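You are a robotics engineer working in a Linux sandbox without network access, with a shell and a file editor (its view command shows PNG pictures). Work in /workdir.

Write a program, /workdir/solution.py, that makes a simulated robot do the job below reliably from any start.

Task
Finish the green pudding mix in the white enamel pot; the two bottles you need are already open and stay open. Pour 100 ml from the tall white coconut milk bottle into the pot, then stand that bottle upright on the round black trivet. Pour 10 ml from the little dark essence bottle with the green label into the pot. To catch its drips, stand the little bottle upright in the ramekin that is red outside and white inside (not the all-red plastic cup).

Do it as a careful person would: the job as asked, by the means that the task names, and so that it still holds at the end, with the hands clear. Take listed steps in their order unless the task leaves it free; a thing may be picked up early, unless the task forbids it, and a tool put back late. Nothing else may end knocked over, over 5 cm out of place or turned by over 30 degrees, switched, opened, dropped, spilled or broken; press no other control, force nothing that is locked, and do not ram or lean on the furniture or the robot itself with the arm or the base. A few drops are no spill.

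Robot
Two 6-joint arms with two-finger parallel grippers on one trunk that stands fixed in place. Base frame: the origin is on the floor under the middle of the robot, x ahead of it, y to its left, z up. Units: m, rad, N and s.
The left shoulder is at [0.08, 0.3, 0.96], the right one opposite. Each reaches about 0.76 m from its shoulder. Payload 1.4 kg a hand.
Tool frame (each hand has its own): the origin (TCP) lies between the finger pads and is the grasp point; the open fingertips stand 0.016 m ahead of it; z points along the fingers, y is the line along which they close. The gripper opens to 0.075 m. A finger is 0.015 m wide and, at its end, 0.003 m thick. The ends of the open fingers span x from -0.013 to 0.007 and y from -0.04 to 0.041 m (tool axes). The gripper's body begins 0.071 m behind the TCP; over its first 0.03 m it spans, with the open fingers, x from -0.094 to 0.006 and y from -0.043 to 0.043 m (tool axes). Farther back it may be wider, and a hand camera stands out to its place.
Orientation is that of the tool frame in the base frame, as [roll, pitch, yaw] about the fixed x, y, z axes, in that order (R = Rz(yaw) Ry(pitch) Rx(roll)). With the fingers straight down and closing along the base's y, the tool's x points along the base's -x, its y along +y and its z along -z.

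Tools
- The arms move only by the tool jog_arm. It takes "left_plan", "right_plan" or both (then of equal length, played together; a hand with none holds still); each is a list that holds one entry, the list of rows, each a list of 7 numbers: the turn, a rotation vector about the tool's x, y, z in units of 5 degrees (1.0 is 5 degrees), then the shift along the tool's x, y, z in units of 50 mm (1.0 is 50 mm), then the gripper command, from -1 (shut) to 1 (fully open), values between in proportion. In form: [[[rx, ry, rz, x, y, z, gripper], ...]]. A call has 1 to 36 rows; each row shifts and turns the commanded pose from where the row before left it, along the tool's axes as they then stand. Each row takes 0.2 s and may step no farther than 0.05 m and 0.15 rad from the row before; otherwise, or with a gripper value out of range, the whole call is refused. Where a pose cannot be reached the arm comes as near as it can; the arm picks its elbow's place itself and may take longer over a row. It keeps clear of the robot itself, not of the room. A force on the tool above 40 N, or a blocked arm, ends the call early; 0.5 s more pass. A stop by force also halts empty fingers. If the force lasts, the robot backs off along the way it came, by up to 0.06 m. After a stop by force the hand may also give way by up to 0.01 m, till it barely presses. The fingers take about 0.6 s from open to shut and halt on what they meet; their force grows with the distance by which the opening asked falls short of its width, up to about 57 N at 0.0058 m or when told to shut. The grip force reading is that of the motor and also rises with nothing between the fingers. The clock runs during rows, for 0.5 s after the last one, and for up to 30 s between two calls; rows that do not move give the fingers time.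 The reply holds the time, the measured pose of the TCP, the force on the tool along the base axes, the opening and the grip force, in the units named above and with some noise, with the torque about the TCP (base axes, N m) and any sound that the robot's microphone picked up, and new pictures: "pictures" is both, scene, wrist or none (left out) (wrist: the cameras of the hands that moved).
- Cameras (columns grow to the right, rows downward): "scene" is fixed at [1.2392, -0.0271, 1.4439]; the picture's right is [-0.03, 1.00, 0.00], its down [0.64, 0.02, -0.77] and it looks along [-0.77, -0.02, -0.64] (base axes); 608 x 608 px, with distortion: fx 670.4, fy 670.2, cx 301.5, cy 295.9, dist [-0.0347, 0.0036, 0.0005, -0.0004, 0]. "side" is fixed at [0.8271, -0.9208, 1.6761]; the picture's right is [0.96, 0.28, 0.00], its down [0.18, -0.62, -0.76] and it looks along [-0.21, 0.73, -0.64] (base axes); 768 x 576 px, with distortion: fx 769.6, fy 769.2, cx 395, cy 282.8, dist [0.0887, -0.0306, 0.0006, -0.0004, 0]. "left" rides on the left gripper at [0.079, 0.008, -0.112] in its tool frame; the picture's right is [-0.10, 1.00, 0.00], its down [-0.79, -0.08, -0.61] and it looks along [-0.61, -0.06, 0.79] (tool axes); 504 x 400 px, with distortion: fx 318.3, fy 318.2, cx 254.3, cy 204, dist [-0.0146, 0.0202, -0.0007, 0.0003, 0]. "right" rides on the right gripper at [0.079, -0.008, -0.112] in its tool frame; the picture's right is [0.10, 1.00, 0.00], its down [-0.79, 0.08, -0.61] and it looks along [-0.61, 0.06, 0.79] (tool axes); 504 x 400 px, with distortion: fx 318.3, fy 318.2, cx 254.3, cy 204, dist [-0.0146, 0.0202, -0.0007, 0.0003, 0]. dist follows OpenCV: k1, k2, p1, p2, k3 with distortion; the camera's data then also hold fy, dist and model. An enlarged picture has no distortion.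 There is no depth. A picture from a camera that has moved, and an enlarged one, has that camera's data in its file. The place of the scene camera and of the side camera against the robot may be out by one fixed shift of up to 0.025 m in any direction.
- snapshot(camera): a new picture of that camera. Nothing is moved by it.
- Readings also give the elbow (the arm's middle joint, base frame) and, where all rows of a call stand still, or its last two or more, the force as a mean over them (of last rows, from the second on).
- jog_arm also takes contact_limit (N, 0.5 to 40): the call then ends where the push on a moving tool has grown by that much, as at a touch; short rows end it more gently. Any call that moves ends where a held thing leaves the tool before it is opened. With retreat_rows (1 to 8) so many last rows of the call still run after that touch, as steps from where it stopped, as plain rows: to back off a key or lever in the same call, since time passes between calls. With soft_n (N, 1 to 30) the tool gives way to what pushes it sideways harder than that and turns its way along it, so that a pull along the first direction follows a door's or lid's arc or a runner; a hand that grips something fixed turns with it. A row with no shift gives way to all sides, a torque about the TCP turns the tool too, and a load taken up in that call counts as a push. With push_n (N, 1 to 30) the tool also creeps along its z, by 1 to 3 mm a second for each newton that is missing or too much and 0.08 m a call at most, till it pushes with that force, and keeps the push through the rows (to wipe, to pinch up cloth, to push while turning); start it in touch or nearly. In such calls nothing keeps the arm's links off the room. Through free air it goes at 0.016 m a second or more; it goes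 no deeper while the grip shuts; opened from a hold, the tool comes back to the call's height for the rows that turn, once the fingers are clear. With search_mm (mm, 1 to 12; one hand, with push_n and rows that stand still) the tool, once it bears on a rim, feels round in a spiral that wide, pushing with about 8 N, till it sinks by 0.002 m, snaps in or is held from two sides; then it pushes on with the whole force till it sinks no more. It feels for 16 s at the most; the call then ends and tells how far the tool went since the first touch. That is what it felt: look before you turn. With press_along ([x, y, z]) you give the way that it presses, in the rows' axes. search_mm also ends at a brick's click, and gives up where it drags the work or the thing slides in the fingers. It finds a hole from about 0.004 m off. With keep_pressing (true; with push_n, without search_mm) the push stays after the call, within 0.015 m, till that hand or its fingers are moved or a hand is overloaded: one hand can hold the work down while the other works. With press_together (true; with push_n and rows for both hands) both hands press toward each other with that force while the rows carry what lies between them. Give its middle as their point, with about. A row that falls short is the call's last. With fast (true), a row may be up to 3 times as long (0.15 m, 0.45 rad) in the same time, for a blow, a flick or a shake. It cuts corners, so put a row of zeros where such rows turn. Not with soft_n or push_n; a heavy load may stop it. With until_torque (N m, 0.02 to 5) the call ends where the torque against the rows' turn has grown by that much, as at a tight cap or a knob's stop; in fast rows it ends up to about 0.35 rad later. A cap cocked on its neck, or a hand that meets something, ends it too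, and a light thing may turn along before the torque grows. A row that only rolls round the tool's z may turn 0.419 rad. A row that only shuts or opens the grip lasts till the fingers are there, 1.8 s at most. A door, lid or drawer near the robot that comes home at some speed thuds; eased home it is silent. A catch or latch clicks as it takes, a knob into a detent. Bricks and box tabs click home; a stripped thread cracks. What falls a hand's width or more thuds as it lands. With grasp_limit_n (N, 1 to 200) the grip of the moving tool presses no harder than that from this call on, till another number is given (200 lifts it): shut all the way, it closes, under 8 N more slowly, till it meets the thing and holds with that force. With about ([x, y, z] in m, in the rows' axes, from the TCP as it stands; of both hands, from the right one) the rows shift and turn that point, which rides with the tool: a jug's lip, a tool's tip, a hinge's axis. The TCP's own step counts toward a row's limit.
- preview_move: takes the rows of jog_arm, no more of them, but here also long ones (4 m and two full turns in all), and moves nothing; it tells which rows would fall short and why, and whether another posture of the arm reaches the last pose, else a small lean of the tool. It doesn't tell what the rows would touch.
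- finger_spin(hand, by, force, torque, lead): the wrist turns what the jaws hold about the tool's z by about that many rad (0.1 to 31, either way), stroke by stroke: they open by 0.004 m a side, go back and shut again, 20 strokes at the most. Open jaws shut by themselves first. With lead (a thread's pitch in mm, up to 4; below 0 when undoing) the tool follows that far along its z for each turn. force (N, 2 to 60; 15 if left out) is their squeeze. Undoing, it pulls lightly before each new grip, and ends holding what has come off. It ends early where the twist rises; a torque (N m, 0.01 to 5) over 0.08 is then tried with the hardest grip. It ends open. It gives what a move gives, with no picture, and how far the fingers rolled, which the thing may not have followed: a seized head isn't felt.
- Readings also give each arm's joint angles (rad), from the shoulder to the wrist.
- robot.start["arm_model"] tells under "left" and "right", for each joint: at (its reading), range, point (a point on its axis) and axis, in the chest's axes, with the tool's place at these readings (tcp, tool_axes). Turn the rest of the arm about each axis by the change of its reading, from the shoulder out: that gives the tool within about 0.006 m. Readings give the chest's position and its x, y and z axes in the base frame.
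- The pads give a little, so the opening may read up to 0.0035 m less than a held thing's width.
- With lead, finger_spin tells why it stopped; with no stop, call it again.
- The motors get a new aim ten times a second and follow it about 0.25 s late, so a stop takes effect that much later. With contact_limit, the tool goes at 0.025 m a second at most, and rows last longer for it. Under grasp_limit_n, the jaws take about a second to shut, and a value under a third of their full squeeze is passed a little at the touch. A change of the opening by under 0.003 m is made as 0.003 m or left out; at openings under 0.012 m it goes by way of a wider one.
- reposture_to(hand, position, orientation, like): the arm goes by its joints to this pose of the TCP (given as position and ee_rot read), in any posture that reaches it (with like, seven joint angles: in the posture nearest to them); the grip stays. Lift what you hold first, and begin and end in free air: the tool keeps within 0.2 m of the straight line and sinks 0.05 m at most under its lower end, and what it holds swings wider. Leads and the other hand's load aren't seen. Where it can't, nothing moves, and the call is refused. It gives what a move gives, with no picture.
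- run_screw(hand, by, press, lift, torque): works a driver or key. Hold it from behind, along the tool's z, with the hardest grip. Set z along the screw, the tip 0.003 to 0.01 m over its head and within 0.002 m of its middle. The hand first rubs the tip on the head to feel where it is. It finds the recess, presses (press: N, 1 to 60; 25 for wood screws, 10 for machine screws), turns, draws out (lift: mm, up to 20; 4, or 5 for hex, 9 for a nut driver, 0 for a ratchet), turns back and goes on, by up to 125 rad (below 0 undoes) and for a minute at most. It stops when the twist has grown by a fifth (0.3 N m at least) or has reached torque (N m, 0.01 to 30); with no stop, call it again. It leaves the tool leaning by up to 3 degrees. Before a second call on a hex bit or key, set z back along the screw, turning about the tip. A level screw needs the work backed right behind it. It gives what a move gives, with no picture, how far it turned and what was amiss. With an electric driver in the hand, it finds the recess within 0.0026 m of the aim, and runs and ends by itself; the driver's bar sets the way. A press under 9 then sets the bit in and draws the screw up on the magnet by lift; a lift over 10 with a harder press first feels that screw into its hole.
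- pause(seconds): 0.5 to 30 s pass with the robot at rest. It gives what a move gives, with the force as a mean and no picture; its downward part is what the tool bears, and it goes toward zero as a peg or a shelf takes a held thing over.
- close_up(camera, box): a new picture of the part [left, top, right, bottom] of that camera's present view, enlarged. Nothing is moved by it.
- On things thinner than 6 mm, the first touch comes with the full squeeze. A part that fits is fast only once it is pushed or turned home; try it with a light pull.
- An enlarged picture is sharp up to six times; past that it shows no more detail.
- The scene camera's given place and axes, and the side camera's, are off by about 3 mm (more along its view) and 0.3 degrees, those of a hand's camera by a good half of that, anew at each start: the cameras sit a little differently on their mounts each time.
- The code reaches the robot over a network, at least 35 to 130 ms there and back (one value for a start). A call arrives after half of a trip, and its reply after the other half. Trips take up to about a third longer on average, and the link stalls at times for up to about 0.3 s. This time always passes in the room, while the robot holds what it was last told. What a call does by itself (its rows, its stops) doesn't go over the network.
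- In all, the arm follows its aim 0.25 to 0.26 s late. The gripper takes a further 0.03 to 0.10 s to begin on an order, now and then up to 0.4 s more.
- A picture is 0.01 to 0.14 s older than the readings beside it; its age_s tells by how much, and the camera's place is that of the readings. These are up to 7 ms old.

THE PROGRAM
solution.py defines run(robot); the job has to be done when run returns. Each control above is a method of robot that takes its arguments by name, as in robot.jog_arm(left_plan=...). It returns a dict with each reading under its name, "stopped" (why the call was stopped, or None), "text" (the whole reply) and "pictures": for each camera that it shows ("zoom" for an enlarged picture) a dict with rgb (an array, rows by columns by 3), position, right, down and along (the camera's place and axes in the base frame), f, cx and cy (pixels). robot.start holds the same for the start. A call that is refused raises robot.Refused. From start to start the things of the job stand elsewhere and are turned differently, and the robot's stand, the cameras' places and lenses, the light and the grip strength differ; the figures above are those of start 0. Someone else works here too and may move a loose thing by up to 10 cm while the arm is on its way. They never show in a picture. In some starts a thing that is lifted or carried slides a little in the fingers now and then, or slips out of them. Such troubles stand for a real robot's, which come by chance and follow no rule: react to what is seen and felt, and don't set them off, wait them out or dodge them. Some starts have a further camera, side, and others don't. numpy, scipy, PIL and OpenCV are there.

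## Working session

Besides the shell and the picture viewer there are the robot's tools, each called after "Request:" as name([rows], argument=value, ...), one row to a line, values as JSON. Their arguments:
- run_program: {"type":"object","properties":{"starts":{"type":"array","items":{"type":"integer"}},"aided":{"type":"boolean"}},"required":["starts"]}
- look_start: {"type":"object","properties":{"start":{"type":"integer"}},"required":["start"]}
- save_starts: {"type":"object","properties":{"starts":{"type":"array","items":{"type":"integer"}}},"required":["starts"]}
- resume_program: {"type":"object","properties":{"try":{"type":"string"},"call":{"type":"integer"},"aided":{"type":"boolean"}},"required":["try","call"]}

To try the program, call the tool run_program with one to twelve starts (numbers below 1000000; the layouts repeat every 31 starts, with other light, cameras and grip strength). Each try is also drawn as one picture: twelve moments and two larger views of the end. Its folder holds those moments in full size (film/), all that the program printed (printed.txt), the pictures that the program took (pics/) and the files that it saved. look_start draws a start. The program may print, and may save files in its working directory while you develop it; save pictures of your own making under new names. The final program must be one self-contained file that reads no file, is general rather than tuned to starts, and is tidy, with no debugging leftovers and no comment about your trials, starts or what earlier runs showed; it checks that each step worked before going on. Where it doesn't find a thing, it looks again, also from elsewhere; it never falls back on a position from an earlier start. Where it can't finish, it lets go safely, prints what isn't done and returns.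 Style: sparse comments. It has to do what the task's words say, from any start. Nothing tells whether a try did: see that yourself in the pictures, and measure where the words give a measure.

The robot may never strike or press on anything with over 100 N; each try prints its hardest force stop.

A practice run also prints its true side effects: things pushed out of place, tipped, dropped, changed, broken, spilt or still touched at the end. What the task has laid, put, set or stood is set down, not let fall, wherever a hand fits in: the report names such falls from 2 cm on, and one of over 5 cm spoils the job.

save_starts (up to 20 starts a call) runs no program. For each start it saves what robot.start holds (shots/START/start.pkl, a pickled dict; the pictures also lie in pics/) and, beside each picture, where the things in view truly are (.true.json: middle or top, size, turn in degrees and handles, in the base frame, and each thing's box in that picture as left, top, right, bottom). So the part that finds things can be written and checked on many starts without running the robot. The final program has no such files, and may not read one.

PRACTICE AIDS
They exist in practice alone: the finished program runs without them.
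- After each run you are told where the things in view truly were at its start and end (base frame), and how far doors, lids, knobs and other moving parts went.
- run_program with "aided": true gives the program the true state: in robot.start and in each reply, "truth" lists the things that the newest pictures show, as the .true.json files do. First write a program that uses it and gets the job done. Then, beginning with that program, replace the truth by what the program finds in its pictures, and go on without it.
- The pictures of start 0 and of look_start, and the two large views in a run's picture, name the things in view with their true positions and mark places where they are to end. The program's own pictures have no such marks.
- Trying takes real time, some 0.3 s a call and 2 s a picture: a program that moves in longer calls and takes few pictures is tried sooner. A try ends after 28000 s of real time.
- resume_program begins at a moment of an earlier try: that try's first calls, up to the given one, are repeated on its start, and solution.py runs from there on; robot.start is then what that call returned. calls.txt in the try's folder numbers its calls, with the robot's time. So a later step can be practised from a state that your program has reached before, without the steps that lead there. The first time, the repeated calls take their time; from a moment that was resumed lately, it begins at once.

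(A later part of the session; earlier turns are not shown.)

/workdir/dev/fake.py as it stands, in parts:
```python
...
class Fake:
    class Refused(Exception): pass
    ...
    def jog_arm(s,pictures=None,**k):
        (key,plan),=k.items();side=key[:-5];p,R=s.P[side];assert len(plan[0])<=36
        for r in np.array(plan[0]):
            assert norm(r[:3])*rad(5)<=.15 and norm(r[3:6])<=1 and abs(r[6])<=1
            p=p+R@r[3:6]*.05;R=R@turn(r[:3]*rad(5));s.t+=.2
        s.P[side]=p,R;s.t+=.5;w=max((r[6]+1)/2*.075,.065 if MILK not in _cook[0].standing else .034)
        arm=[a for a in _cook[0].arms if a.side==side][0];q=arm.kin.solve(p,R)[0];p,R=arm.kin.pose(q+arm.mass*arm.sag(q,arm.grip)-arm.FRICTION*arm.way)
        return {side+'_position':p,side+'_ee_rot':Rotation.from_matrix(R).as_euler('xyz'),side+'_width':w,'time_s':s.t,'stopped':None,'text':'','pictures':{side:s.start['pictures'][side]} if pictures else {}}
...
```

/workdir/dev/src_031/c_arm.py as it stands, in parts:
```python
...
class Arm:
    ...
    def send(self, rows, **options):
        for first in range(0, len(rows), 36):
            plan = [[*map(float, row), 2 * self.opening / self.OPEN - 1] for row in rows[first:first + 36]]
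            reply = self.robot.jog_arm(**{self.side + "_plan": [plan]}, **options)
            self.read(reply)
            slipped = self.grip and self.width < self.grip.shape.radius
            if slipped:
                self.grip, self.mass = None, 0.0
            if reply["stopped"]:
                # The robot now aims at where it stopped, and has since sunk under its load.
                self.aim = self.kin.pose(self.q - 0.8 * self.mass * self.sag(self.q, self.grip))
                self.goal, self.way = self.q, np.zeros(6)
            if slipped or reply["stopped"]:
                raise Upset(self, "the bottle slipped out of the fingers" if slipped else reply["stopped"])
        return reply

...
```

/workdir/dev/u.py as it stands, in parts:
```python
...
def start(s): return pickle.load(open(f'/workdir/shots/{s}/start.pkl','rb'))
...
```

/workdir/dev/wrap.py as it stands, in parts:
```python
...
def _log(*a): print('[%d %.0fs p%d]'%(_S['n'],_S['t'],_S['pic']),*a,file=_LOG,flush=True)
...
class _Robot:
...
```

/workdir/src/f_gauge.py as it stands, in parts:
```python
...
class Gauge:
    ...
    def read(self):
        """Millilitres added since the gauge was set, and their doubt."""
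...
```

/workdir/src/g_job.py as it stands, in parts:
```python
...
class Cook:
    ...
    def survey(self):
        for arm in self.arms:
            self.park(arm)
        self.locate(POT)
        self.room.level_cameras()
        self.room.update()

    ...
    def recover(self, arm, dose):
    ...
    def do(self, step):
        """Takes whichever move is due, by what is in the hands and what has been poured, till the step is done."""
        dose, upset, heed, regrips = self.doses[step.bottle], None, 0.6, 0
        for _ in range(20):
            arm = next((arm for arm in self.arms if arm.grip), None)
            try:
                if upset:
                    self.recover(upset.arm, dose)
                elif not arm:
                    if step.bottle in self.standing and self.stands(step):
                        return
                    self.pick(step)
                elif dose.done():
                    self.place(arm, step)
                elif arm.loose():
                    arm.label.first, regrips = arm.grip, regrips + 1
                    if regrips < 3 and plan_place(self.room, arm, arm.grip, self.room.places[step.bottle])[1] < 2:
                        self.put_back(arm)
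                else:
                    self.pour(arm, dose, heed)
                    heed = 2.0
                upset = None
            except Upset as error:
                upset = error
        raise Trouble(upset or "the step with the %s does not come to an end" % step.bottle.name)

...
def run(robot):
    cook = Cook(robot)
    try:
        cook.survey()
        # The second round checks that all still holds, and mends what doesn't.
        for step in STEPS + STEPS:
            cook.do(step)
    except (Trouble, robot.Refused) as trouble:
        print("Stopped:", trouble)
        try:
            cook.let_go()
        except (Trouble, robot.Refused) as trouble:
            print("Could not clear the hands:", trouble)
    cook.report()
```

```bash
cd /workdir; cat src/f_gauge* src/e_plan* src/d_room*; sed -n 40,70p runs/036_start215/calls.txt; cat dev/x_all.py
```

```text
class Window:
    """A stretch of the pot's far wall, watched in close-ups of one camera."""

    PITCH = 0.0001
    HEIGHTS = np.arange(0.03, 0.066, PITCH)
    SECTOR = 16
    GLARE = 0.00035  # how far the bright wall seems to reach into the mix, for each unit of log contrast

    def __init__(self, room, camera, angle):
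        self.room, self.camera = room, camera
        angles = angle + rad(np.arange(-24, 24, 0.25))
        self.points = wall(room.places[POT], room.cameras[camera], angles, self.HEIGHTS).swapaxes(0, 1)
        self.heights, self.doubts = self.edge()

    def edge(self):
        """For each sector the height at which the green of the mix gives way to the enamel, and its doubt."""
        view = self.room.view(self.camera, self.points.mean((0, 1)), 0.085)
        uv = view.project(self.points)
        sectors = (-1, self.SECTOR, len(self.HEIGHTS))
        colours = view.sample(view.log, uv).reshape(*sectors, 3)
        usable = (view.shows(uv).reshape(sectors) & (colours.max(-1) < np.log(265))).all(1)
        _, green, blue = np.moveaxis(colours.mean(1), -1, 0)
        slopes = ndimage.gaussian_filter1d(blue - green, 5, 1, order=1)
        slopes = slopes * ndimage.minimum_filter1d(usable, 45, 1, mode="constant")
        each, rows = np.arange(len(slopes)), 22 + slopes[:, 22:-22].argmax(1)
        a, b, c = (slopes[each, rows + i] for i in (-1, 0, 1))
        mix, enamel = (ndimage.uniform_filter1d(green, 13, 1)[each, rows + i] for i in (-21, 21))
        noise = np.median(np.abs(slopes[slopes != 0])) + 1e-4 if slopes.any() else np.inf
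        heights = self.HEIGHTS[rows] + self.PITCH * (c - a) / (2 * (2 * b - a - c) + 1e-12) + self.GLARE * (enamel - mix)
        return heights, np.where(np.minimum(a, c) > 4 * noise, 0.0005 * noise / np.maximum(b, 1e-9), np.inf)


class Gauge:
    """Measures what has come into the pot by how far the edge of the mix has climbed its far wall."""

    ML_PER_METRE = 1e6 * np.pi * 0.0947 ** 2

    def __init__(self, room):
        windows = [Window(room, camera, angle) for camera in room.cameras for angle in rad([-46, 0, 46])]
        self.windows = [window for window in windows if np.isfinite(window.doubts).sum() > 2]
        self.sectors = sum(np.isfinite(window.doubts).sum() for window in self.windows)

    def read(self):
        """Millilitres added since the gauge was set, and their doubt."""
        amounts, weights = [], []
        for window in self.windows:
            heights, doubts = window.edge()
            amounts += list((heights - window.heights) * self.ML_PER_METRE)
            weights += list(1 / (0.25 + (doubts ** 2 + window.doubts ** 2) * self.ML_PER_METRE ** 2))
        amounts, weights = np.array(amounts), np.array(weights)
        if (weights > 0).sum() < 4:
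            return 0.0, np.inf
        amount = weighted_median(amounts, weights)
        scatter = 0.3 + 1.5 * weighted_median(np.abs(amounts - amount), weights)
        for _ in range(4):
            trust = weights / (1 + ((amounts - amount) / (2 * scatter)) ** 2) ** 2
            amount = np.average(amounts, weights=trust)
        return amount, scatter * norm(trust) / trust.sum()


def weighted_median(values, weights):
    order = np.argsort(values)
    return values[order[np.searchsorted(np.cumsum(weights[order]), weights.sum() / 2)]]


class Dose:
    """Keeps count of what a bottle has given, and works out the tilt for its next go."""

    HOLD = 2.0

    def __init__(self, step):
        self.step, self.poured, self.content = step, 0.0, step.fullest
        self.gauge, self.before = None, 0.0
        self.running = self.guessed = False

    def begin(self, gauge):
        """Counts on with a new gauge. The tilt reads differently in each posture, so what it told of the content is void."""
        self.gauge = gauge if gauge.sectors > 5 else None
        self.before, self.content = self.poured, self.step.fullest - self.poured

    def holds(self, tilt):
        return np.interp(tilt, TILTS, self.step.capacity)

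    def excess(self, wanted):
        """How much has to stand above the lip for the wanted amount to run out in one go."""
        return (wanted + np.sqrt(wanted ** 2 + 4 * wanted / (self.step.flow * (self.HOLD + 1)))) / 2

    def done(self):
        return self.poured > self.step.millilitres - self.step.margin

    def started(self):
        return self.poured > self.before + 0.5 * self.step.margin

    def wanted(self):
        """What the next go may give: a share of what is missing, or all of it while the onset is still sought."""
        whole, share = self.step.millilitres, 0.55 if self.started() else 0.9
        return min(share * (whole - self.poured) + 0.3 * self.step.margin, 0.4 * whole)

    def tilt(self):
        return np.interp(self.content - self.excess(self.wanted()), self.step.capacity[::-1], TILTS[::-1])

    def book(self, tilt):
        """Reads the gauge after a go at this tilt. If it can't be read, a go that follows a flow counts as planned."""
        self.running = False
        for _ in range(3):
            amount, doubt = self.gauge.read()
            gain = self.before + amount - self.poured
            if doubt < 0.1 * self.step.millilitres and gain > -3:
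                content = self.holds(tilt) + self.excess(max(gain, 0) + doubt)
                if self.started():
                    # Goes at one tilt differ, so a meagre one counts only in part, lest the next overshoot.
                    content = max(content, (content + 2 * self.content) / 3)
                self.content, self.poured = content - max(gain, 0), self.poured + gain
                return
        self.gauge, self.guessed = None, True
        if self.poured > self.step.margin:
            self.poured += self.wanted()


class Step(namedtuple("Step", "bottle top millilitres margin holder floor leeway mass grips looks fullest capacity flow")):
    """One bottle's part of the job.

    Top is what shows of the bottle at its holder, and leeway how far above the holder's floor it may seem to land.
    The first of the grips is the best. Looks are offsets (back, up, dip) from the grasp. Capacity gives the
    millilitres that stay in the bottle at each of the tilts, running on below zero as the tilt is read some
    degrees out; what is over that runs out at flow times its square a second.
    """


TILTS = rad([60, 70, 75, 80, 85, 110])
STEPS = [
    Step(MILK, MILK, 100, 2.5, TRIVET, floor=0.018, leeway=0.04, mass=0.3,
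         grips=[*(Grip(MILK, dip, 0.095, 0.0) for dip in rad([15, 10, 20, 5, 25])),
                *(Grip(MILK, dip, 0.108, 0.004) for dip in rad([15, 10, 5])), Grip(MILK, rad(5), 0.11, 0.009)],
         looks=[(0.16, 0.03, rad(27)), (0.085, 0, 0), (0.052, 0, 0)],
         fullest=350, capacity=[502, 454, 403, 313, 208, -300], flow=0.006),
    Step(ESSENCE, ESSENCE_TOP, 10, 0.5, RAMEKIN, floor=0.011, leeway=0.022, mass=0.08,
         grips=[Grip(ESSENCE, dip, 0.04, 0.007) for dip in rad([30, 33, 36, 39])],
         looks=[(0.1, 0.03, rad(15)), (0.045, 0, 0), (0, 0, 0)],
         fullest=34, capacity=[52, 44, 37, 28, 18, -27], flow=0.37)]
REST_TILT, USUAL_TILT, FULL_TILT = rad([62, 87, 101])


def shortfall(value, wanted):
    """0 from the wanted value on, 1 at none of it, and rising steeply below that."""
    return np.maximum(0, 1 - value / wanted) ** 2 - 50 * np.minimum(0, value / wanted)


def minimise(cost, low, high, count=300):
    """Samples within bounds, ever more closely round the best samples."""
    random = np.random.default_rng(0)
    x = random.uniform(low, high, (3 * count, len(low)))
    for spread in (0.15, 0.1, 0.06, 0.03, 0.015):
        best = x[np.argsort(cost(x))[:20]]
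        x = np.vstack([best, best[random.integers(0, 20, count)] + random.normal(0, spread, (count, len(low))) * np.subtract(high, low)])
        x = np.clip(x, low, high)
    costs = cost(x)
    return x[costs.argmin()], costs.min()


def strain(room, arm, q, margin, grip=None, skip=(), gap=0.006):
    """How near joint angles bring the arm to its limits or to the things about; over 1 is too near."""
    return np.maximum(shortfall(margin, 0.12), shortfall(room.clearance(arm, q, grip, skip) - gap, 0.03))


def plan_heading(room, arm, grip, foot, offsets, skip):
    """The best heading of the fingers for taking or leaving a bottle by way of these offsets, and its cost."""
    aside = rad(np.arange(-80, 81, 4))
    headings = bearing(foot - arm.kin.base) + aside
    q, margin = map(np.array, zip(*(arm.solve(*grip.pose(foot, headings, *offset)) for offset in offsets)))
    cost = np.maximum(strain(room, arm, q, margin, skip=skip), shortfall(arm.kin.slack(q), 0.035)).max(0) + 0.5 * aside ** 2
    return headings[cost.argmin()], cost.min()


def plan_pick(room, arm, grip, step):
    offsets = [*step.looks, (0, 0, 0), (0.015, 0.04, 0)]
    return plan_heading(room, arm, grip, room.places[step.bottle], offsets, [step.bottle])


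def plan_place(room, arm, grip, foot, holder=None):
    offsets = [(0, 0.06, 0), (0, 0, 0), (0.04, 0, 0), (0.07, 0.02, 0)]
    return plan_heading(room, arm, grip, foot, offsets, [grip.shape, holder])


def plan_pour(room, arm, grip, mass, heed=0.6):
    """Joint angles from which a roll of the wrist alone pours into the pot, and their cost; heed is that of a hidden level."""
    pot = room.places[POT]

    def postures(x):
        aside, dip, dx, dy, high, way = x.T
        tilts = np.array([REST_TILT, USUAL_TILT, FULL_TILT])[:, None]
        rolls = np.arccos(np.clip((np.cos(tilts) - np.sin(grip.dip) * np.sin(dip)) / (np.cos(grip.dip) * np.cos(dip)), -1, 1))
        rolls *= np.sign(way)
        R = tool_axes(bearing(pot - arm.kin.base) + aside, dip, rolls[1])
        mouth = pot + np.c_[dx, dy, POT.height + high] - 0.015 * R @ grip.axis
        q, margin = arm.solve(mouth - R @ grip.point(grip.shape.height), R)
        q = q + np.multiply.outer(rolls - rolls[1], np.eye(6)[5] * arm.kin.sign)
        return q, np.minimum(margin - 0.02, arm.kin.high[5] - np.abs(q[2, :, 5]) + 0.03)

    def cost(x):
        q, margin = postures(x)
        aside, dip, dx, dy, high, _ = x.T
        return (strain(room, arm, q, margin, grip, [grip.shape], 0.022).max(0) + heed * room.hidden_level(arm, q[0], grip) ** 2
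                + 0.2 * aside ** 2 + 0.5 * (dip - grip.dip) ** 2 + (np.hypot(dx, dy) / 0.07) ** 4 + (high / 0.25) ** 2
                + ramp(arm.lag(q[0], grip, mass), 0.038, 0.054) ** 2 + 1.5 * ramp(grip.overhang() + 0.04 * np.tan(dip), 0.03, 0) ** 2)

    x, least = minimise(cost, [-1.2, -0.1, -0.06, -0.06, 0.02, -1], [1.2, 0.8, 0.06, 0.06, 0.17, 1], 150)
    return postures(x[None])[0][0, 0], least


def plan_travel(room, arm, goal, skip=()):
    """A curve of joint angles to the goal that rises or draws back where things are in the way."""
    t = np.linspace(0, 1, 21)[:, None]
    blend = np.hstack([(1 - t) ** 3, 3 * t * (1 - t) ** 2, 3 * t * t * (1 - t), t ** 3])
    ends = np.array([arm.q, goal])
    p, R = arm.pose(ends)
    gaps = room.clearance(arm, ends, arm.grip, skip)
    wanted = np.minimum(0.055, np.minimum(gaps[0] + 0.25 * t, gaps[1] + 0.25 * (1 - t)))[:, 0]

    def paths(x):
        up, back = x[:, :2, None], x[:, 2:, None]
        bends, margin = arm.solve(p + up * UP - back * level(bearing(p - arm.kin.base)), R)
        return blend @ np.stack([arm.q + 0 * bends[:, 0], bends[:, 0], bends[:, 1], goal + 0 * bends[:, 0]], 1), margin.min(1)

    def cost(x):
        path, margin = paths(x)
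        lack = (wanted - room.clearance(arm, path, arm.grip, skip)).max(1)
        return shortfall(0.04 - lack, 0.04) + shortfall(margin + 0.3, 0.3) + 0.3 * norm(x, axis=1)

    x, least = minimise(cost, [0, 0, -0.1, -0.1], [0.35, 0.35, 0.3, 0.3], 40)
    if least > 1.2:
        raise Trouble("there is no clear way for the %s arm" % arm.side)
    return paths(x[None])[0][0]


class Room:
    """Where the things stand, and what the cameras show of them."""

    BEAM = np.array([0.17, 0.42, 0.86])  # front, end and top of the beam that bears the arms
    MIDDLE = np.array([0.55, 0.05, TABLE])

    def __init__(self, robot, arms):
        self.robot, self.arms = robot, arms
        self.cameras = {name: View(picture) for name, picture in robot.start["pictures"].items() if name in ("scene", "side")}
        self.places, self.mistakes, self.handle = {}, {}, None

    def view(self, camera, middle=None, size=None, detail=np.inf):
        """A new picture from a fixed camera, or a close-up of so wide a field, with the arms blanked out."""
        whole = self.cameras[camera]
        if middle is None:
            picture, shrink = self.robot.snapshot(camera=camera)["pictures"][camera], 1.0
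        else:
            width = int(np.clip(size * whole.scale(middle), 60, whole.size.min()))
            corner = np.clip(whole.project(middle) - width / 2, 0, whole.size - width).astype(int).tolist()
            picture = self.robot.close_up(camera=camera, box=corner + [at + width for at in corner])["pictures"]["zoom"]
            shrink = detail * whole.focal[0] / (picture["f"] * whole.scale(middle))
        view = View(picture, whole.eye - picture["position"], shrink)
        for arm in self.arms:
            middles, radii = arm.balls(arm.q, arm.grip)
            view.hide_balls(middles, radii + 0.008)
        return view

    def align(self, shape, foot):
        """Shifts the fixed cameras, and so all that they have shown, till a thing stands where a hand has seen it."""
        by = (foot - self.places[shape]) * [1, 1, 0]
        for view in self.cameras.values():
            view.eye = view.eye + by
        self.places = {thing: at + by for thing, at in self.places.items()}

    def inspect(self, shape, foot, doubt=0.004):
        """Score and foot of a thing in the close-up of each fixed camera that has it in its field."""
        seen, middle = {}, foot + UP * shape.height / 2
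        for camera, whole in self.cameras.items():
            if whole.shows(whole.project(middle)):
                view = self.view(camera, middle, 2.6 * max(shape.radius, shape.height / 2) + 0.06, 1000 + 4 / shape.pitch)
                hits = shape.search(view, foot, (0.01 + doubt, 0.01 + doubt, 0), (0.03, 0.03, doubt, 1e-4), 3)
                if hits and hits[0][0] > 0.5 * shape.sure:
                    seen[camera] = hits[0][:2]
        return seen

    def refine(self, shape):
        """The place of a thing, made more exact by close-ups."""
        foot = self.places[shape]
        hits = [[hit] for hit in self.inspect(shape, foot).values() if hit[0] > shape.sure]
        self.places[shape] = np.r_[agree(hits, foot)[1][:2], foot[2]]
        return self.places[shape]

    def candidates(self, shape, views):
        """Places where the thing may stand, best first; one that two views agree on counts for both."""
        known = shape in self.places
        near, span = (self.places[shape], 0.15) if known else (self.MIDDLE, 0.48)
        hits = [[hit for hit in shape.search(view, near, (span, span, 0), (0.05, 0.05, 0.004 if known else 0.012, 1e-4))
                 if self.vacant(shape, hit[1])] for view in views]
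        places = []
        for _, foot, _ in sorted(sum(hits, []), key=lambda hit: -hit[0]):
            if all(norm(foot - other) > 0.02 for _, other in places):
                places.append(agree(hits, foot))
        return sorted(places, key=lambda place: -place[0])

    def vacant(self, shape, foot):
        taken = [(at, other.radius) for other, at in self.places.items() if other is not shape and {shape, other} not in PAIRS]
        return all(norm((foot - at)[:2]) > 0.8 * radius for at, radius in taken + self.mistakes.get(shape, []))

    def find(self, shape, views):
        """Confirms or corrects the place of a thing, and tells whether it was seen."""
        best = shape.sure, None
        for score, foot in self.candidates(shape, views)[:3]:
            if score < 0.55 * shape.sure or best[0] > 1.6 * shape.sure:
                break
            if best[1] is None and shape in self.places and norm((foot - self.places[shape])[:2]) < 0.008:
                return True
            if score < 2.2 * shape.sure:
                score, foot = agree([[hit] for hit in self.inspect(shape, foot).values()], foot)
            if score > best[0]:
                best = score, foot
        if best[1] is not None:
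            self.places[shape] = np.r_[best[1][:2], self.places[shape][2] if shape in self.places else TABLE]
            if shape is POT:
                self.find_handle(views)
        return best[1] is not None

    def find_handle(self, views):
        angles = rad(np.arange(0, 360, 5))
        outline = [(0.146, 0), (0.142, 9), (0.142, -9), (0.13, 17), (0.13, -17), (0.115, 20), (0.115, -20)]
        points = self.places[POT] + 0.082 * UP + np.array([r * level(angles + rad(a)) for r, a in outline])
        dark = 0.0
        for view in views:
            uv = view.project(points)
            dark = dark + np.where(view.shows(uv), view.pick(view.colours()["dark"], uv), 0.4).sum(0)
        self.handle = angles[dark.argmax()]

    def update(self, shapes=None):
        """Looks for things with the fixed cameras, by default for all that stand, and returns those seen."""
        held = [arm.grip.shape for arm in self.arms if arm.grip]
        views = [self.view(camera) for camera in self.cameras]
        return [shape for shape in shapes or THINGS if shape not in held and self.find(shape, views)]

    def level_cameras(self):
        """Takes out the cameras' offsets in height and from each other, by the pot's known size."""
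        feet = {camera: foot for camera, (score, foot) in self.inspect(POT, self.places[POT], 0.025).items() if score > POT.sure}
        if feet:
            mean = np.mean(list(feet.values()), 0)
            self.places[POT] = np.r_[mean[:2], TABLE]
            for camera, view in self.cameras.items():
                view.eye = view.eye + self.places[POT] - feet.get(camera, mean)

    def clearance(self, arm, q, grip=None, skip=()):
        """The least gap between the arm, with what it holds, and the table, the beam and the things."""
        middles, radii = arm.balls(q, grip)
        x, y, z = np.moveaxis(middles, -1, 0)
        blocks = [(np.maximum(x - self.BEAM[0], np.abs(y) - self.BEAM[1]), z - self.BEAM[2])]
        posts = [(foot, shape.radius, shape.height) for shape, foot in self.places.items() if shape not in skip]
        if POT in self.places:
            posts.append((self.places[POT], 0.107, 0.092))
        if self.handle is not None:
            posts.append((self.places[POT] + 0.115 * level(self.handle), 0.042, 0.088))
        blocks += [(np.hypot(x - foot[0], y - foot[1]) - radius, z - foot[2] - height) for foot, radius, height in posts]
        gap = z - TABLE + 0.008
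        for beside, above in blocks:
            outside = np.hypot(np.maximum(beside, 0), np.maximum(above, 0))
            gap = np.minimum(gap, outside + np.minimum(np.maximum(beside, above), 0))
        return (gap - radii).min(-1)

    def hidden_level(self, arm, q, grip):
        """The share of the cameras' view of the level in the pot that the arm would take."""
        middles, radii = arm.balls(q, grip)
        seen, whole = 0.0, 1e-9
        for view in self.cameras.values():
            points = wall(self.places[POT], view, rad(np.arange(-50, 51, 10)), np.array([0.046]))[0]
            rays = unit(view.eye - points)
            worth = view.shows(view.project(points)) * (view.scale(points[5]) * norm(rays[5, :2])) ** 2
            off = middles[..., None, :] - points
            miss = np.sqrt(np.maximum((off * off).sum(-1) - (off * rays).sum(-1) ** 2, 0)) - radii[:, None]
            seen, whole = seen + ramp(miss.min(-2), 0, 0.02) @ worth, whole + worth.sum()
        return 1 - seen / whole


def agree(hits, foot):
    """The summed score and the mean foot of each view's best hit near a foot."""
    near = [[hit for hit in some if norm(hit[1] - foot) < 0.025][:1] for some in hits]
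    scores, feet = map(np.array, zip((1e-6, foot), *(hit[:2] for hit in sum(near, []))))
    return scores.sum(), np.average(feet, 0, scores ** 2)


def wall(pot, view, angles, heights):
    """Points [height, angle] of the pot's inner wall, on the side that faces away from the camera."""
    around = level(bearing(pot - view.eye) + angles)
    return pot + (0.0928 + 0.085 * heights)[:, None, None] * around + heights[:, None, None] * UP
40 50.6 s snapshot
41 51.2 s close_up
42 51.3 s close_up
43 51.4 s close_up
44 51.5 s close_up
45 51.6 s close_up
46 51.7 s close_up
47 56.2 s jog_arm
48 60.7 s jog_arm
49 61.5 s jog_arm
50 61.7 s close_up
51 61.8 s close_up
52 61.9 s close_up
53 62.0 s close_up
54 72.2 s jog_arm
55 72.9 s jog_arm
56 73.0 s snapshot
57 75.5 s jog_arm
58 76.3 s jog_arm
59 79.9 s jog_arm
60 82.3 s jog_arm
61 83.6 s jog_arm
62 85.0 s jog_arm
63 87.2 s jog_arm
64 88.5 s jog_arm
65 92.6 s jog_arm
_init=_Robot.__init__
def _noside(s,r):
    _init(s,r)
    if round(r.start['left_position'][0]*1e4)%2:
        s.start=dict(r.start);s.start['pictures']={k:v for k,v in r.start['pictures'].items() if k!='side'};print('side hidden')
_Robot.__init__=_noside
_pour1=Cook.pour
def _pour(c,arm,dose,heed):
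    _pour1(c,arm,dose,heed)
    if dose.done() and dose.step.bottle is ESSENCE:
        out=['%.2f'%dose.poured]
        for t,w in ((95,3),(100,6),(115,18),(115,18)):
            c.roll_to(arm,rad(t),pace=0.7,wait=1.0);arm.wait(w);tt=np.degrees(arm.tilt())
            c.roll_to(arm,REST_TILT,wait=3.0,free=False);out.append('%.0f:%.2f'%(tt,dose.before+dose.gauge.read()[0]))
        print('ALL',*out)
Cook.pour=_pour
```

View /workdir/runs/036_start215/film.png

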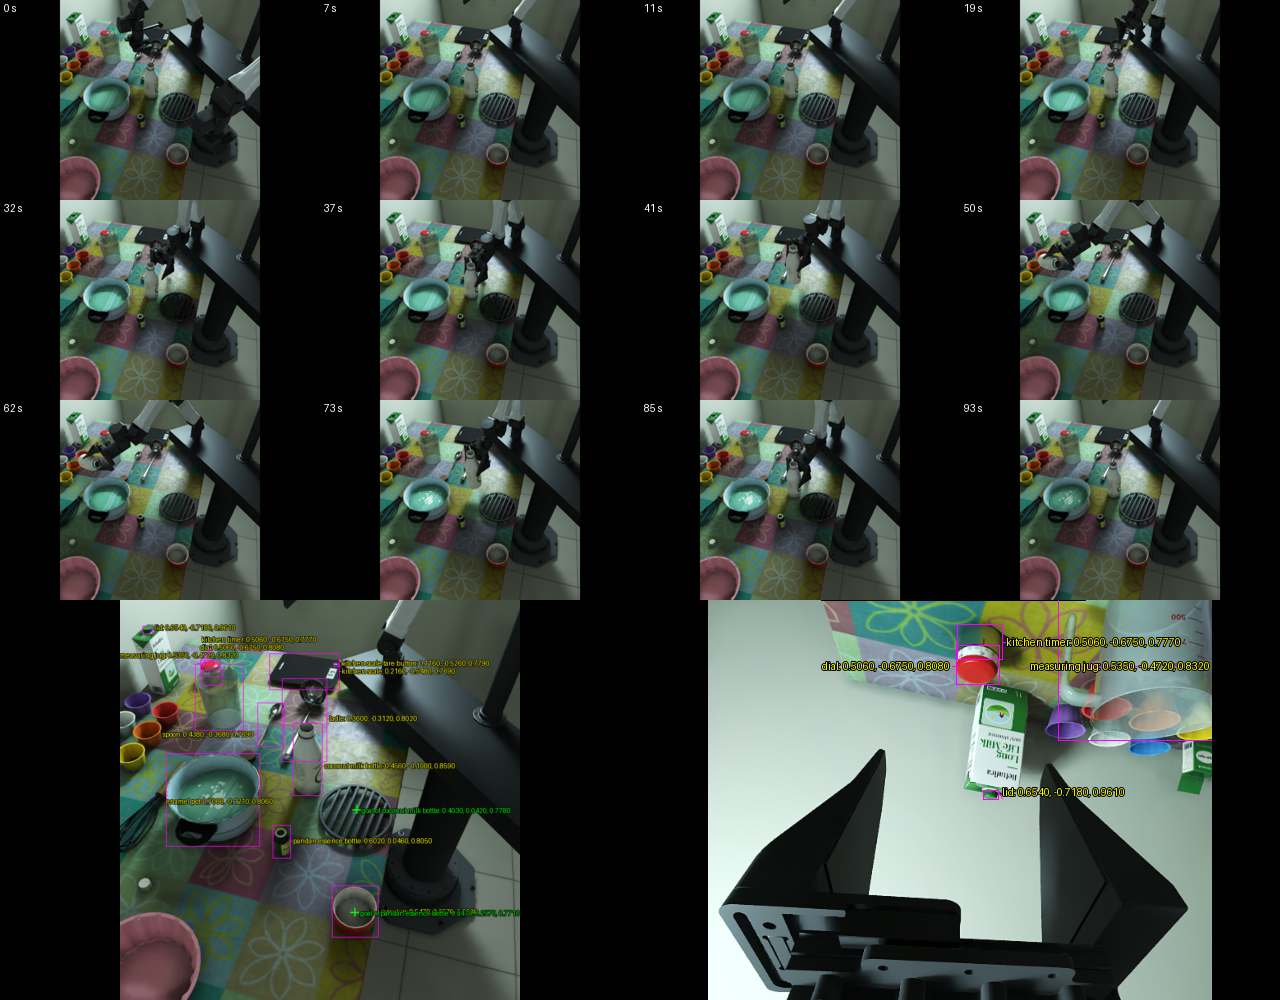

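```bash
cd /workdir; cat src/a_kin*; grep -l "broke the call" runs/*/printed.txt runs/*/log.txt 2>/dev/null
```

```text
from collections import namedtuple

import cv2
import numpy as np
from scipy import ndimage, optimize
from scipy.spatial.transform import Rotation

UP = np.array([0.0, 0.0, 1.0])
TABLE = 0.76
rad = np.radians
norm = np.linalg.norm


class Trouble(Exception):
    """A step did not work."""


class Upset(Trouble):
    """Something broke off an arm's move; the step can be taken up again."""

    def __init__(self, arm, reason):
        super().__init__(reason)
        self.arm = arm


def unit(v):
    v = np.asarray(v, float)
    return v / norm(v, axis=-1, keepdims=True)


def ramp(value, low, high):
    return np.clip((value - low) / (high - low), 0, 1)


def bearing(v):
    return np.arctan2(v[..., 1], v[..., 0])


def level(heading):
    return np.stack([np.cos(heading), np.sin(heading), 0 * heading], -1)


def turn(vector):
    return Rotation.from_rotvec(vector).as_matrix()


def turn_of(matrix):
    return Rotation.from_matrix(matrix).as_rotvec()


def tool_axes(heading, dip, roll=0.0):
    """Fingers along a compass heading, dipped below level, rolled about themselves."""
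    angles = np.stack(np.broadcast_arrays(heading, np.pi / 2 + dip, roll), -1)
    return Rotation.from_euler("ZYZ", angles.reshape(-1, 3)).as_matrix().reshape(angles.shape + (3,))


class Kinematics:
    """Closed-form model of one arm, with its lengths taken from the robot's arm_model."""

    LEAST_BEND = 0.255  # a straighter elbow wobbles

    def __init__(self, model, chest):
        self.used = [i for i, a in enumerate(model["axis"]) if norm(a) > 0.5]
        at = np.array(model["at"])[self.used]
        points = np.array(model["point"])[self.used] + chest
        axes = unit(np.array(model["axis"])[self.used])
        self.low, self.high = np.array(model["range"])[self.used].T
        self.rest = np.array([0, 0, 0, 0, np.pi / 2, 0])
        R, t = np.eye(3), np.zeros(3)
        P, A = [], []
        for point, axis, change in zip(points, axes, self.rest - at):
            P.append(R @ point + t)
            A.append(R @ axis)
            r = turn(axis * change)
            t, R = t + R @ (point - r @ point), R @ r
        tcp = R @ (np.array(model["tcp"]) + chest) + t
        self.sign = np.sign([A[0][2], 1, 1, 1, A[4][0], A[5][2]])
        self.base = np.array([P[0][0], P[0][1], P[1][2]])
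        self.inset = P[1][0] - P[0][0]
        self.upper = P[2][2] - P[1][2]
        self.fore = norm(P[3] - P[2])
        self.bend = np.arctan2(P[2][0] - P[3][0], P[3][2] - P[2][2])
        self.link = P[4][2] - P[3][2]
        self.hand = np.array([tcp[0] - P[5][0], 0.0, tcp[2] - P[4][2]])

    def chain(self, q):
        """Shoulder, elbow, pitch joint, wrist, TCP and the tool's axes for joint angles [..., 6]."""
        a = (np.asarray(q, float) - self.rest) * self.sign
        flat = a.reshape(-1, 6)
        out = level(flat[:, 0])
        pitch = np.cumsum(flat[:, 1:4], 1)
        joints = [self.base + self.inset * out]
        for length, angle in zip((self.upper, self.fore, self.link), (pitch - [0, self.bend, 0]).T):
            joints.append(joints[-1] + length * (np.sin(angle)[:, None] * out + np.cos(angle)[:, None] * UP))
        R = (Rotation.from_euler("ZYX", np.c_[flat[:, 0], pitch[:, 2], flat[:, 4]])
             * Rotation.from_euler("Z", flat[:, 5:6])).as_matrix()
        joints.append(joints[-1] + R @ self.hand)
        return np.stack(joints, 1).reshape(a.shape[:-1] + (5, 3)), R.reshape(a.shape[:-1] + (3, 3))

    def pose(self, q):
        joints, R = self.chain(q)
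        return joints[..., 4, :], R

    def slack(self, q):
        """How much farther the arm could stretch."""
        return self.span(self.LEAST_BEND) - self.span(q[..., 2] - self.bend)

    def span(self, elbow):
        return np.hypot(self.upper + self.fore * np.cos(elbow), self.fore * np.sin(elbow))

    def solve(self, p, R):
        """Joint angles for tool poses, and how far (rad) they stay from limits and from full stretch."""
        w = p - R @ self.hand - self.base
        yaw = bearing(w)
        c, s = np.cos(yaw), np.sin(yaw)
        ahead = c[..., None] * R[..., 0, :] + s[..., None] * R[..., 1, :]
        aside = c[..., None] * R[..., 1, :] - s[..., None] * R[..., 0, :]
        pitch = np.arctan2(ahead[..., 2], R[..., 2, 2]) % (2 * np.pi)
        swing = -np.arcsin(np.clip(aside[..., 2], -1, 1))
        roll = np.arctan2(aside[..., 0], aside[..., 1])
        x = np.hypot(w[..., 0], w[..., 1]) - self.inset - self.link * np.sin(pitch)
        z = w[..., 2] - self.link * np.cos(pitch)
        cosine = (x * x + z * z - self.upper ** 2 - self.fore ** 2) / (2 * self.upper * self.fore)
        elbow = np.arccos(np.clip(cosine, -1, 1))
        shoulder = np.arctan2(x, z) - np.arctan2(self.fore * np.sin(elbow), self.upper + self.fore * np.cos(elbow))
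        q = np.stack([yaw, shoulder, elbow + self.bend, pitch - shoulder - elbow - self.bend, swing, roll], -1)
        q = q * self.sign + self.rest
        room = np.minimum(q - self.low, self.high - q).min(-1)
        return q, np.minimum(room, elbow - self.LEAST_BEND + np.minimum(1 - cosine, 0))
runs/036_start215/printed.txt
```

```bash
cd /workdir; cp -r src dev/src_036; python - <<'E'
import re
def sub(f,a,b):
    s=open(f).read(); assert s.count(a)==1,(f,a,s.count(a)); open(f,'w').write(s.replace(a,b))
sub('src/c_arm.py','''            reply = self.robot.jog_arm(**{self.side + "_plan": [plan]}, **options)
''','''            try:
                reply = self.robot.jog_arm(**{self.side + "_plan": [plan]}, **options)
            except self.robot.Refused as refusal:
                reply = {**self.robot.pause(seconds=0.5), "stopped": str(refusal)}
''')
sub('src/g_job.py','''                    self.recover(upset.arm, dose)
                elif not arm:
''','''                    self.recover(upset.arm, dose)
                elif not self.room.places:
                    self.survey()
                elif not arm:
''')
sub('src/g_job.py','''        cook.survey()
        # The second''','''        # The second''')
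sub('src/f_gauge.py','''            amount, doubt = self.gauge.read()
''','''            amount, doubt = np.divide(self.gauge.read(), self.step.shows)
''')
sub('src/f_gauge.py','mass grips looks fullest capacity flow")):','mass grips looks fullest capacity flow shows")):')
sub('src/f_gauge.py','''    degrees out; what is over that runs out at flow times its square a second.
''','''    degrees out; what is over that runs out at flow times its square a second. Shows is the share of it
    that the gauge sees.
''')
sub('src/f_gauge.py','flow=0.006)','flow=0.006, shows=1.0)')
sub('src/f_gauge.py','flow=0.37)','flow=0.37, shows=0.96)')
E
cat > dev/x_refuse.py <<'E'
import random as _rnd
_ga=_Robot.__getattr__
def _getattr(s,n):
    f=_ga(s,n)
    if n!='jog_arm': return f
    def g(**k):
        if 'rng' not in _S: _S['rng']=_rnd.Random(round(s.start['left_position'][0]*1e4));_S['inj']=0
        rng=_S['rng'];c=_cook[0]
        running=any(d.running for d in c.doses.values())
        if _S['inj']<4 and rng.random()<(0.06 if running else 0.015):
            _S['inj']+=1;key=[x for x in k if x.endswith('_plan')][0];rows=k[key][0];m=rng.randint(0,len(rows))
            if m: f(**{key:[rows[:m]]})
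            _log('INJECT',m,len(rows),'running',running,[fr.name for fr in _tb.extract_stack()[-9:-1] if fr.name!='g']);print('inject',_S['n'],running)
            raise s.Refused('the controller broke the call off; the robot may have moved')
        return f(**k)
    return g
_Robot.__getattr__=_getattr
E
dev/build.sh dev dev/x_refuse.py; cat dev/fake.py | head -60
```

```text
1459 solution.py
# dry run: ideal kinematic robot, start pictures only; checks for python errors
exec(open('/workdir/dev/u.py').read())
os.makedirs('/tmp/fk',exist_ok=True);os.chdir('/tmp/fk')
exec(open('/workdir/solution.py').read())
class Fake:
    class Refused(Exception): pass
    def __init__(s,n):
        s.start=start(n);s.t=0;s.P={k:(np.array(s.start[k+'_position']),Rotation.from_euler('xyz',s.start[k+'_ee_rot']).as_matrix()) for k in('left','right')};s.w={'left':.075,'right':.075}
    def jog_arm(s,pictures=None,**k):
        (key,plan),=k.items();side=key[:-5];p,R=s.P[side];assert len(plan[0])<=36
        for r in np.array(plan[0]):
            assert norm(r[:3])*rad(5)<=.15 and norm(r[3:6])<=1 and abs(r[6])<=1
            p=p+R@r[3:6]*.05;R=R@turn(r[:3]*rad(5));s.t+=.2
        s.P[side]=p,R;s.t+=.5;w=max((r[6]+1)/2*.075,.065 if MILK not in _cook[0].standing else .034)
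        arm=[a for a in _cook[0].arms if a.side==side][0];q=arm.kin.solve(p,R)[0];p,R=arm.kin.pose(q+arm.mass*arm.sag(q,arm.grip)-arm.FRICTION*arm.way)
        return {side+'_position':p,side+'_ee_rot':Rotation.from_matrix(R).as_euler('xyz'),side+'_width':w,'time_s':s.t,'stopped':None,'text':'','pictures':{side:s.start['pictures'][side]} if pictures else {}}
    def snapshot(s,camera): return {'pictures':{camera:s.start['pictures'][camera]},'text':''}
    def close_up(s,camera,box):
        c=dict(s.start['pictures'][camera]);v=View(c);k=608/(box[2]-box[0]);c.pop('dist');c.pop('fy')
        c.update(rgb=cv2.resize(v.rgb[box[1]:box[3],box[0]:box[2]],(608,608),interpolation=cv2.INTER_CUBIC).clip(0,255),f=c['f']*k,cx=(c['cx']+.5-box[0])*k-.5,cy=(c['cy']+.5-box[1])*k-.5)
        return {'pictures':{'zoom':c},'text':''}
Sightings.look=lambda s,*a:True
def rd(s):
    _S['a']=_S.get('a',0)+.25;return _S['a']*(100 if MILK not in _cook[0].standing else 10),.1
def ini(s,room): _S['a']=0;s.sectors=9
Label.track=lambda s,v:None
_sd=Cook.set_down
def sd(s,arm,foot,*a):
    _sd(s,arm,foot,*a);s.room.places[arm.grip.shape]=foot;arm.grip=None;arm.mass=0;arm.set_opening(.075);s.back_off(arm);return True
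Cook.set_down=sd
Cook.stands=lambda s,st:s.standing[st.bottle]
Gauge.read=rd;Gauge.__init__=ini
for n in map(int,sys.argv[1:]):
    _cook.clear();print(n,end=' ');run(Fake(n))
Traceback (most recent call last):
  File "<stdin>", line 22, in <module>
  File "<stdin>", line 3, in sub
AssertionError: ('src/f_gauge.py', 'mass grips looks fullest capacity flow")):', 0)
```

```bash
cd /workdir; grep -n "fullest capacity\|class Step\|flow" src/*.py
```

```text
src/e_plan.py:3:class Step(namedtuple("Step", "bottle top millilitres margin holder floor leeway mass grips looks fullest capacity flow")):
src/e_plan.py:9:    degrees out; what is over that runs out at flow times its square a second.
src/e_plan.py:19:         fullest=350, capacity=[502, 454, 403, 313, 208, -300], flow=0.006),
src/e_plan.py:23:         fullest=34, capacity=[52, 44, 37, 28, 18, -27], flow=0.37)]
src/f_gauge.py:88:        return (wanted + np.sqrt(wanted ** 2 + 4 * wanted / (self.step.flow * (self.HOLD + 1)))) / 2
src/f_gauge.py:105:        """Reads the gauge after a go at this tilt. If it can't be read, a go that follows a flow counts as planned."""
```

```bash
cd /workdir; python - <<'E'
def sub(f,a,b):
    s=open(f).read(); assert s.count(a)==1,(f,a,s.count(a)); open(f,'w').write(s.replace(a,b))
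sub('src/e_plan.py','mass grips looks fullest capacity flow")):','mass grips looks fullest capacity flow shows")):')
sub('src/e_plan.py','''    degrees out; what is over that runs out at flow times its square a second.
''','''    degrees out; what is over that runs out at flow times its square a second. Shows is how much the gauge
    reads for a millilitre of this liquid, which tints the mix as well as raising it.
''')
sub('src/e_plan.py','flow=0.006)','flow=0.006, shows=1.0)')
sub('src/e_plan.py','flow=0.37)','flow=0.37, shows=0.96)')
E
diff -r dev/src_036 src; dev/build.sh dev; timeout 400 python dev/fake.py 3; dev/build.sh dev dev/x_refuse.py
```

```text
diff -r dev/src_036/c_arm.py src/c_arm.py
163c163,166
<             reply = self.robot.jog_arm(**{self.side + "_plan": [plan]}, **options)
---
>             try:
>                 reply = self.robot.jog_arm(**{self.side + "_plan": [plan]}, **options)
>             except self.robot.Refused as refusal:
>                 reply = {**self.robot.pause(seconds=0.5), "stopped": str(refusal)}
diff -r dev/src_036/e_plan.py src/e_plan.py
3c3
< class Step(namedtuple("Step", "bottle top millilitres margin holder floor leeway mass grips looks fullest capacity flow")):
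---
> class Step(namedtuple("Step", "bottle top millilitres margin holder floor leeway mass grips looks fullest capacity flow shows")):
9c9,10
<     degrees out; what is over that runs out at flow times its square a second.
---
>     degrees out; what is over that runs out at flow times its square a second. Shows is how much the gauge
>     reads for a millilitre of this liquid, which tints the mix as well as raising it.
19c20
<          fullest=350, capacity=[502, 454, 403, 313, 208, -300], flow=0.006),
---
>          fullest=350, capacity=[502, 454, 403, 313, 208, -300], flow=0.006, shows=1.0),
23c24
<          fullest=34, capacity=[52, 44, 37, 28, 18, -27], flow=0.37)]
---
>          fullest=34, capacity=[52, 44, 37, 28, 18, -27], flow=0.37, shows=0.96)]
diff -r dev/src_036/f_gauge.py src/f_gauge.py
108c108
<             amount, doubt = self.gauge.read()
---
>             amount, doubt = np.divide(self.gauge.read(), self.step.shows)
diff -r dev/src_036/g_job.py src/g_job.py
296a297,298
>                 elif not self.room.places:
>                     self.survey()
337d338
<         cook.survey()
1443 solution.py
3 Measured: 100.0 of 100 ml poured from the milk bottle
Measured: 10.4 of 10 ml poured from the essence bottle
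1460 solution.py
```

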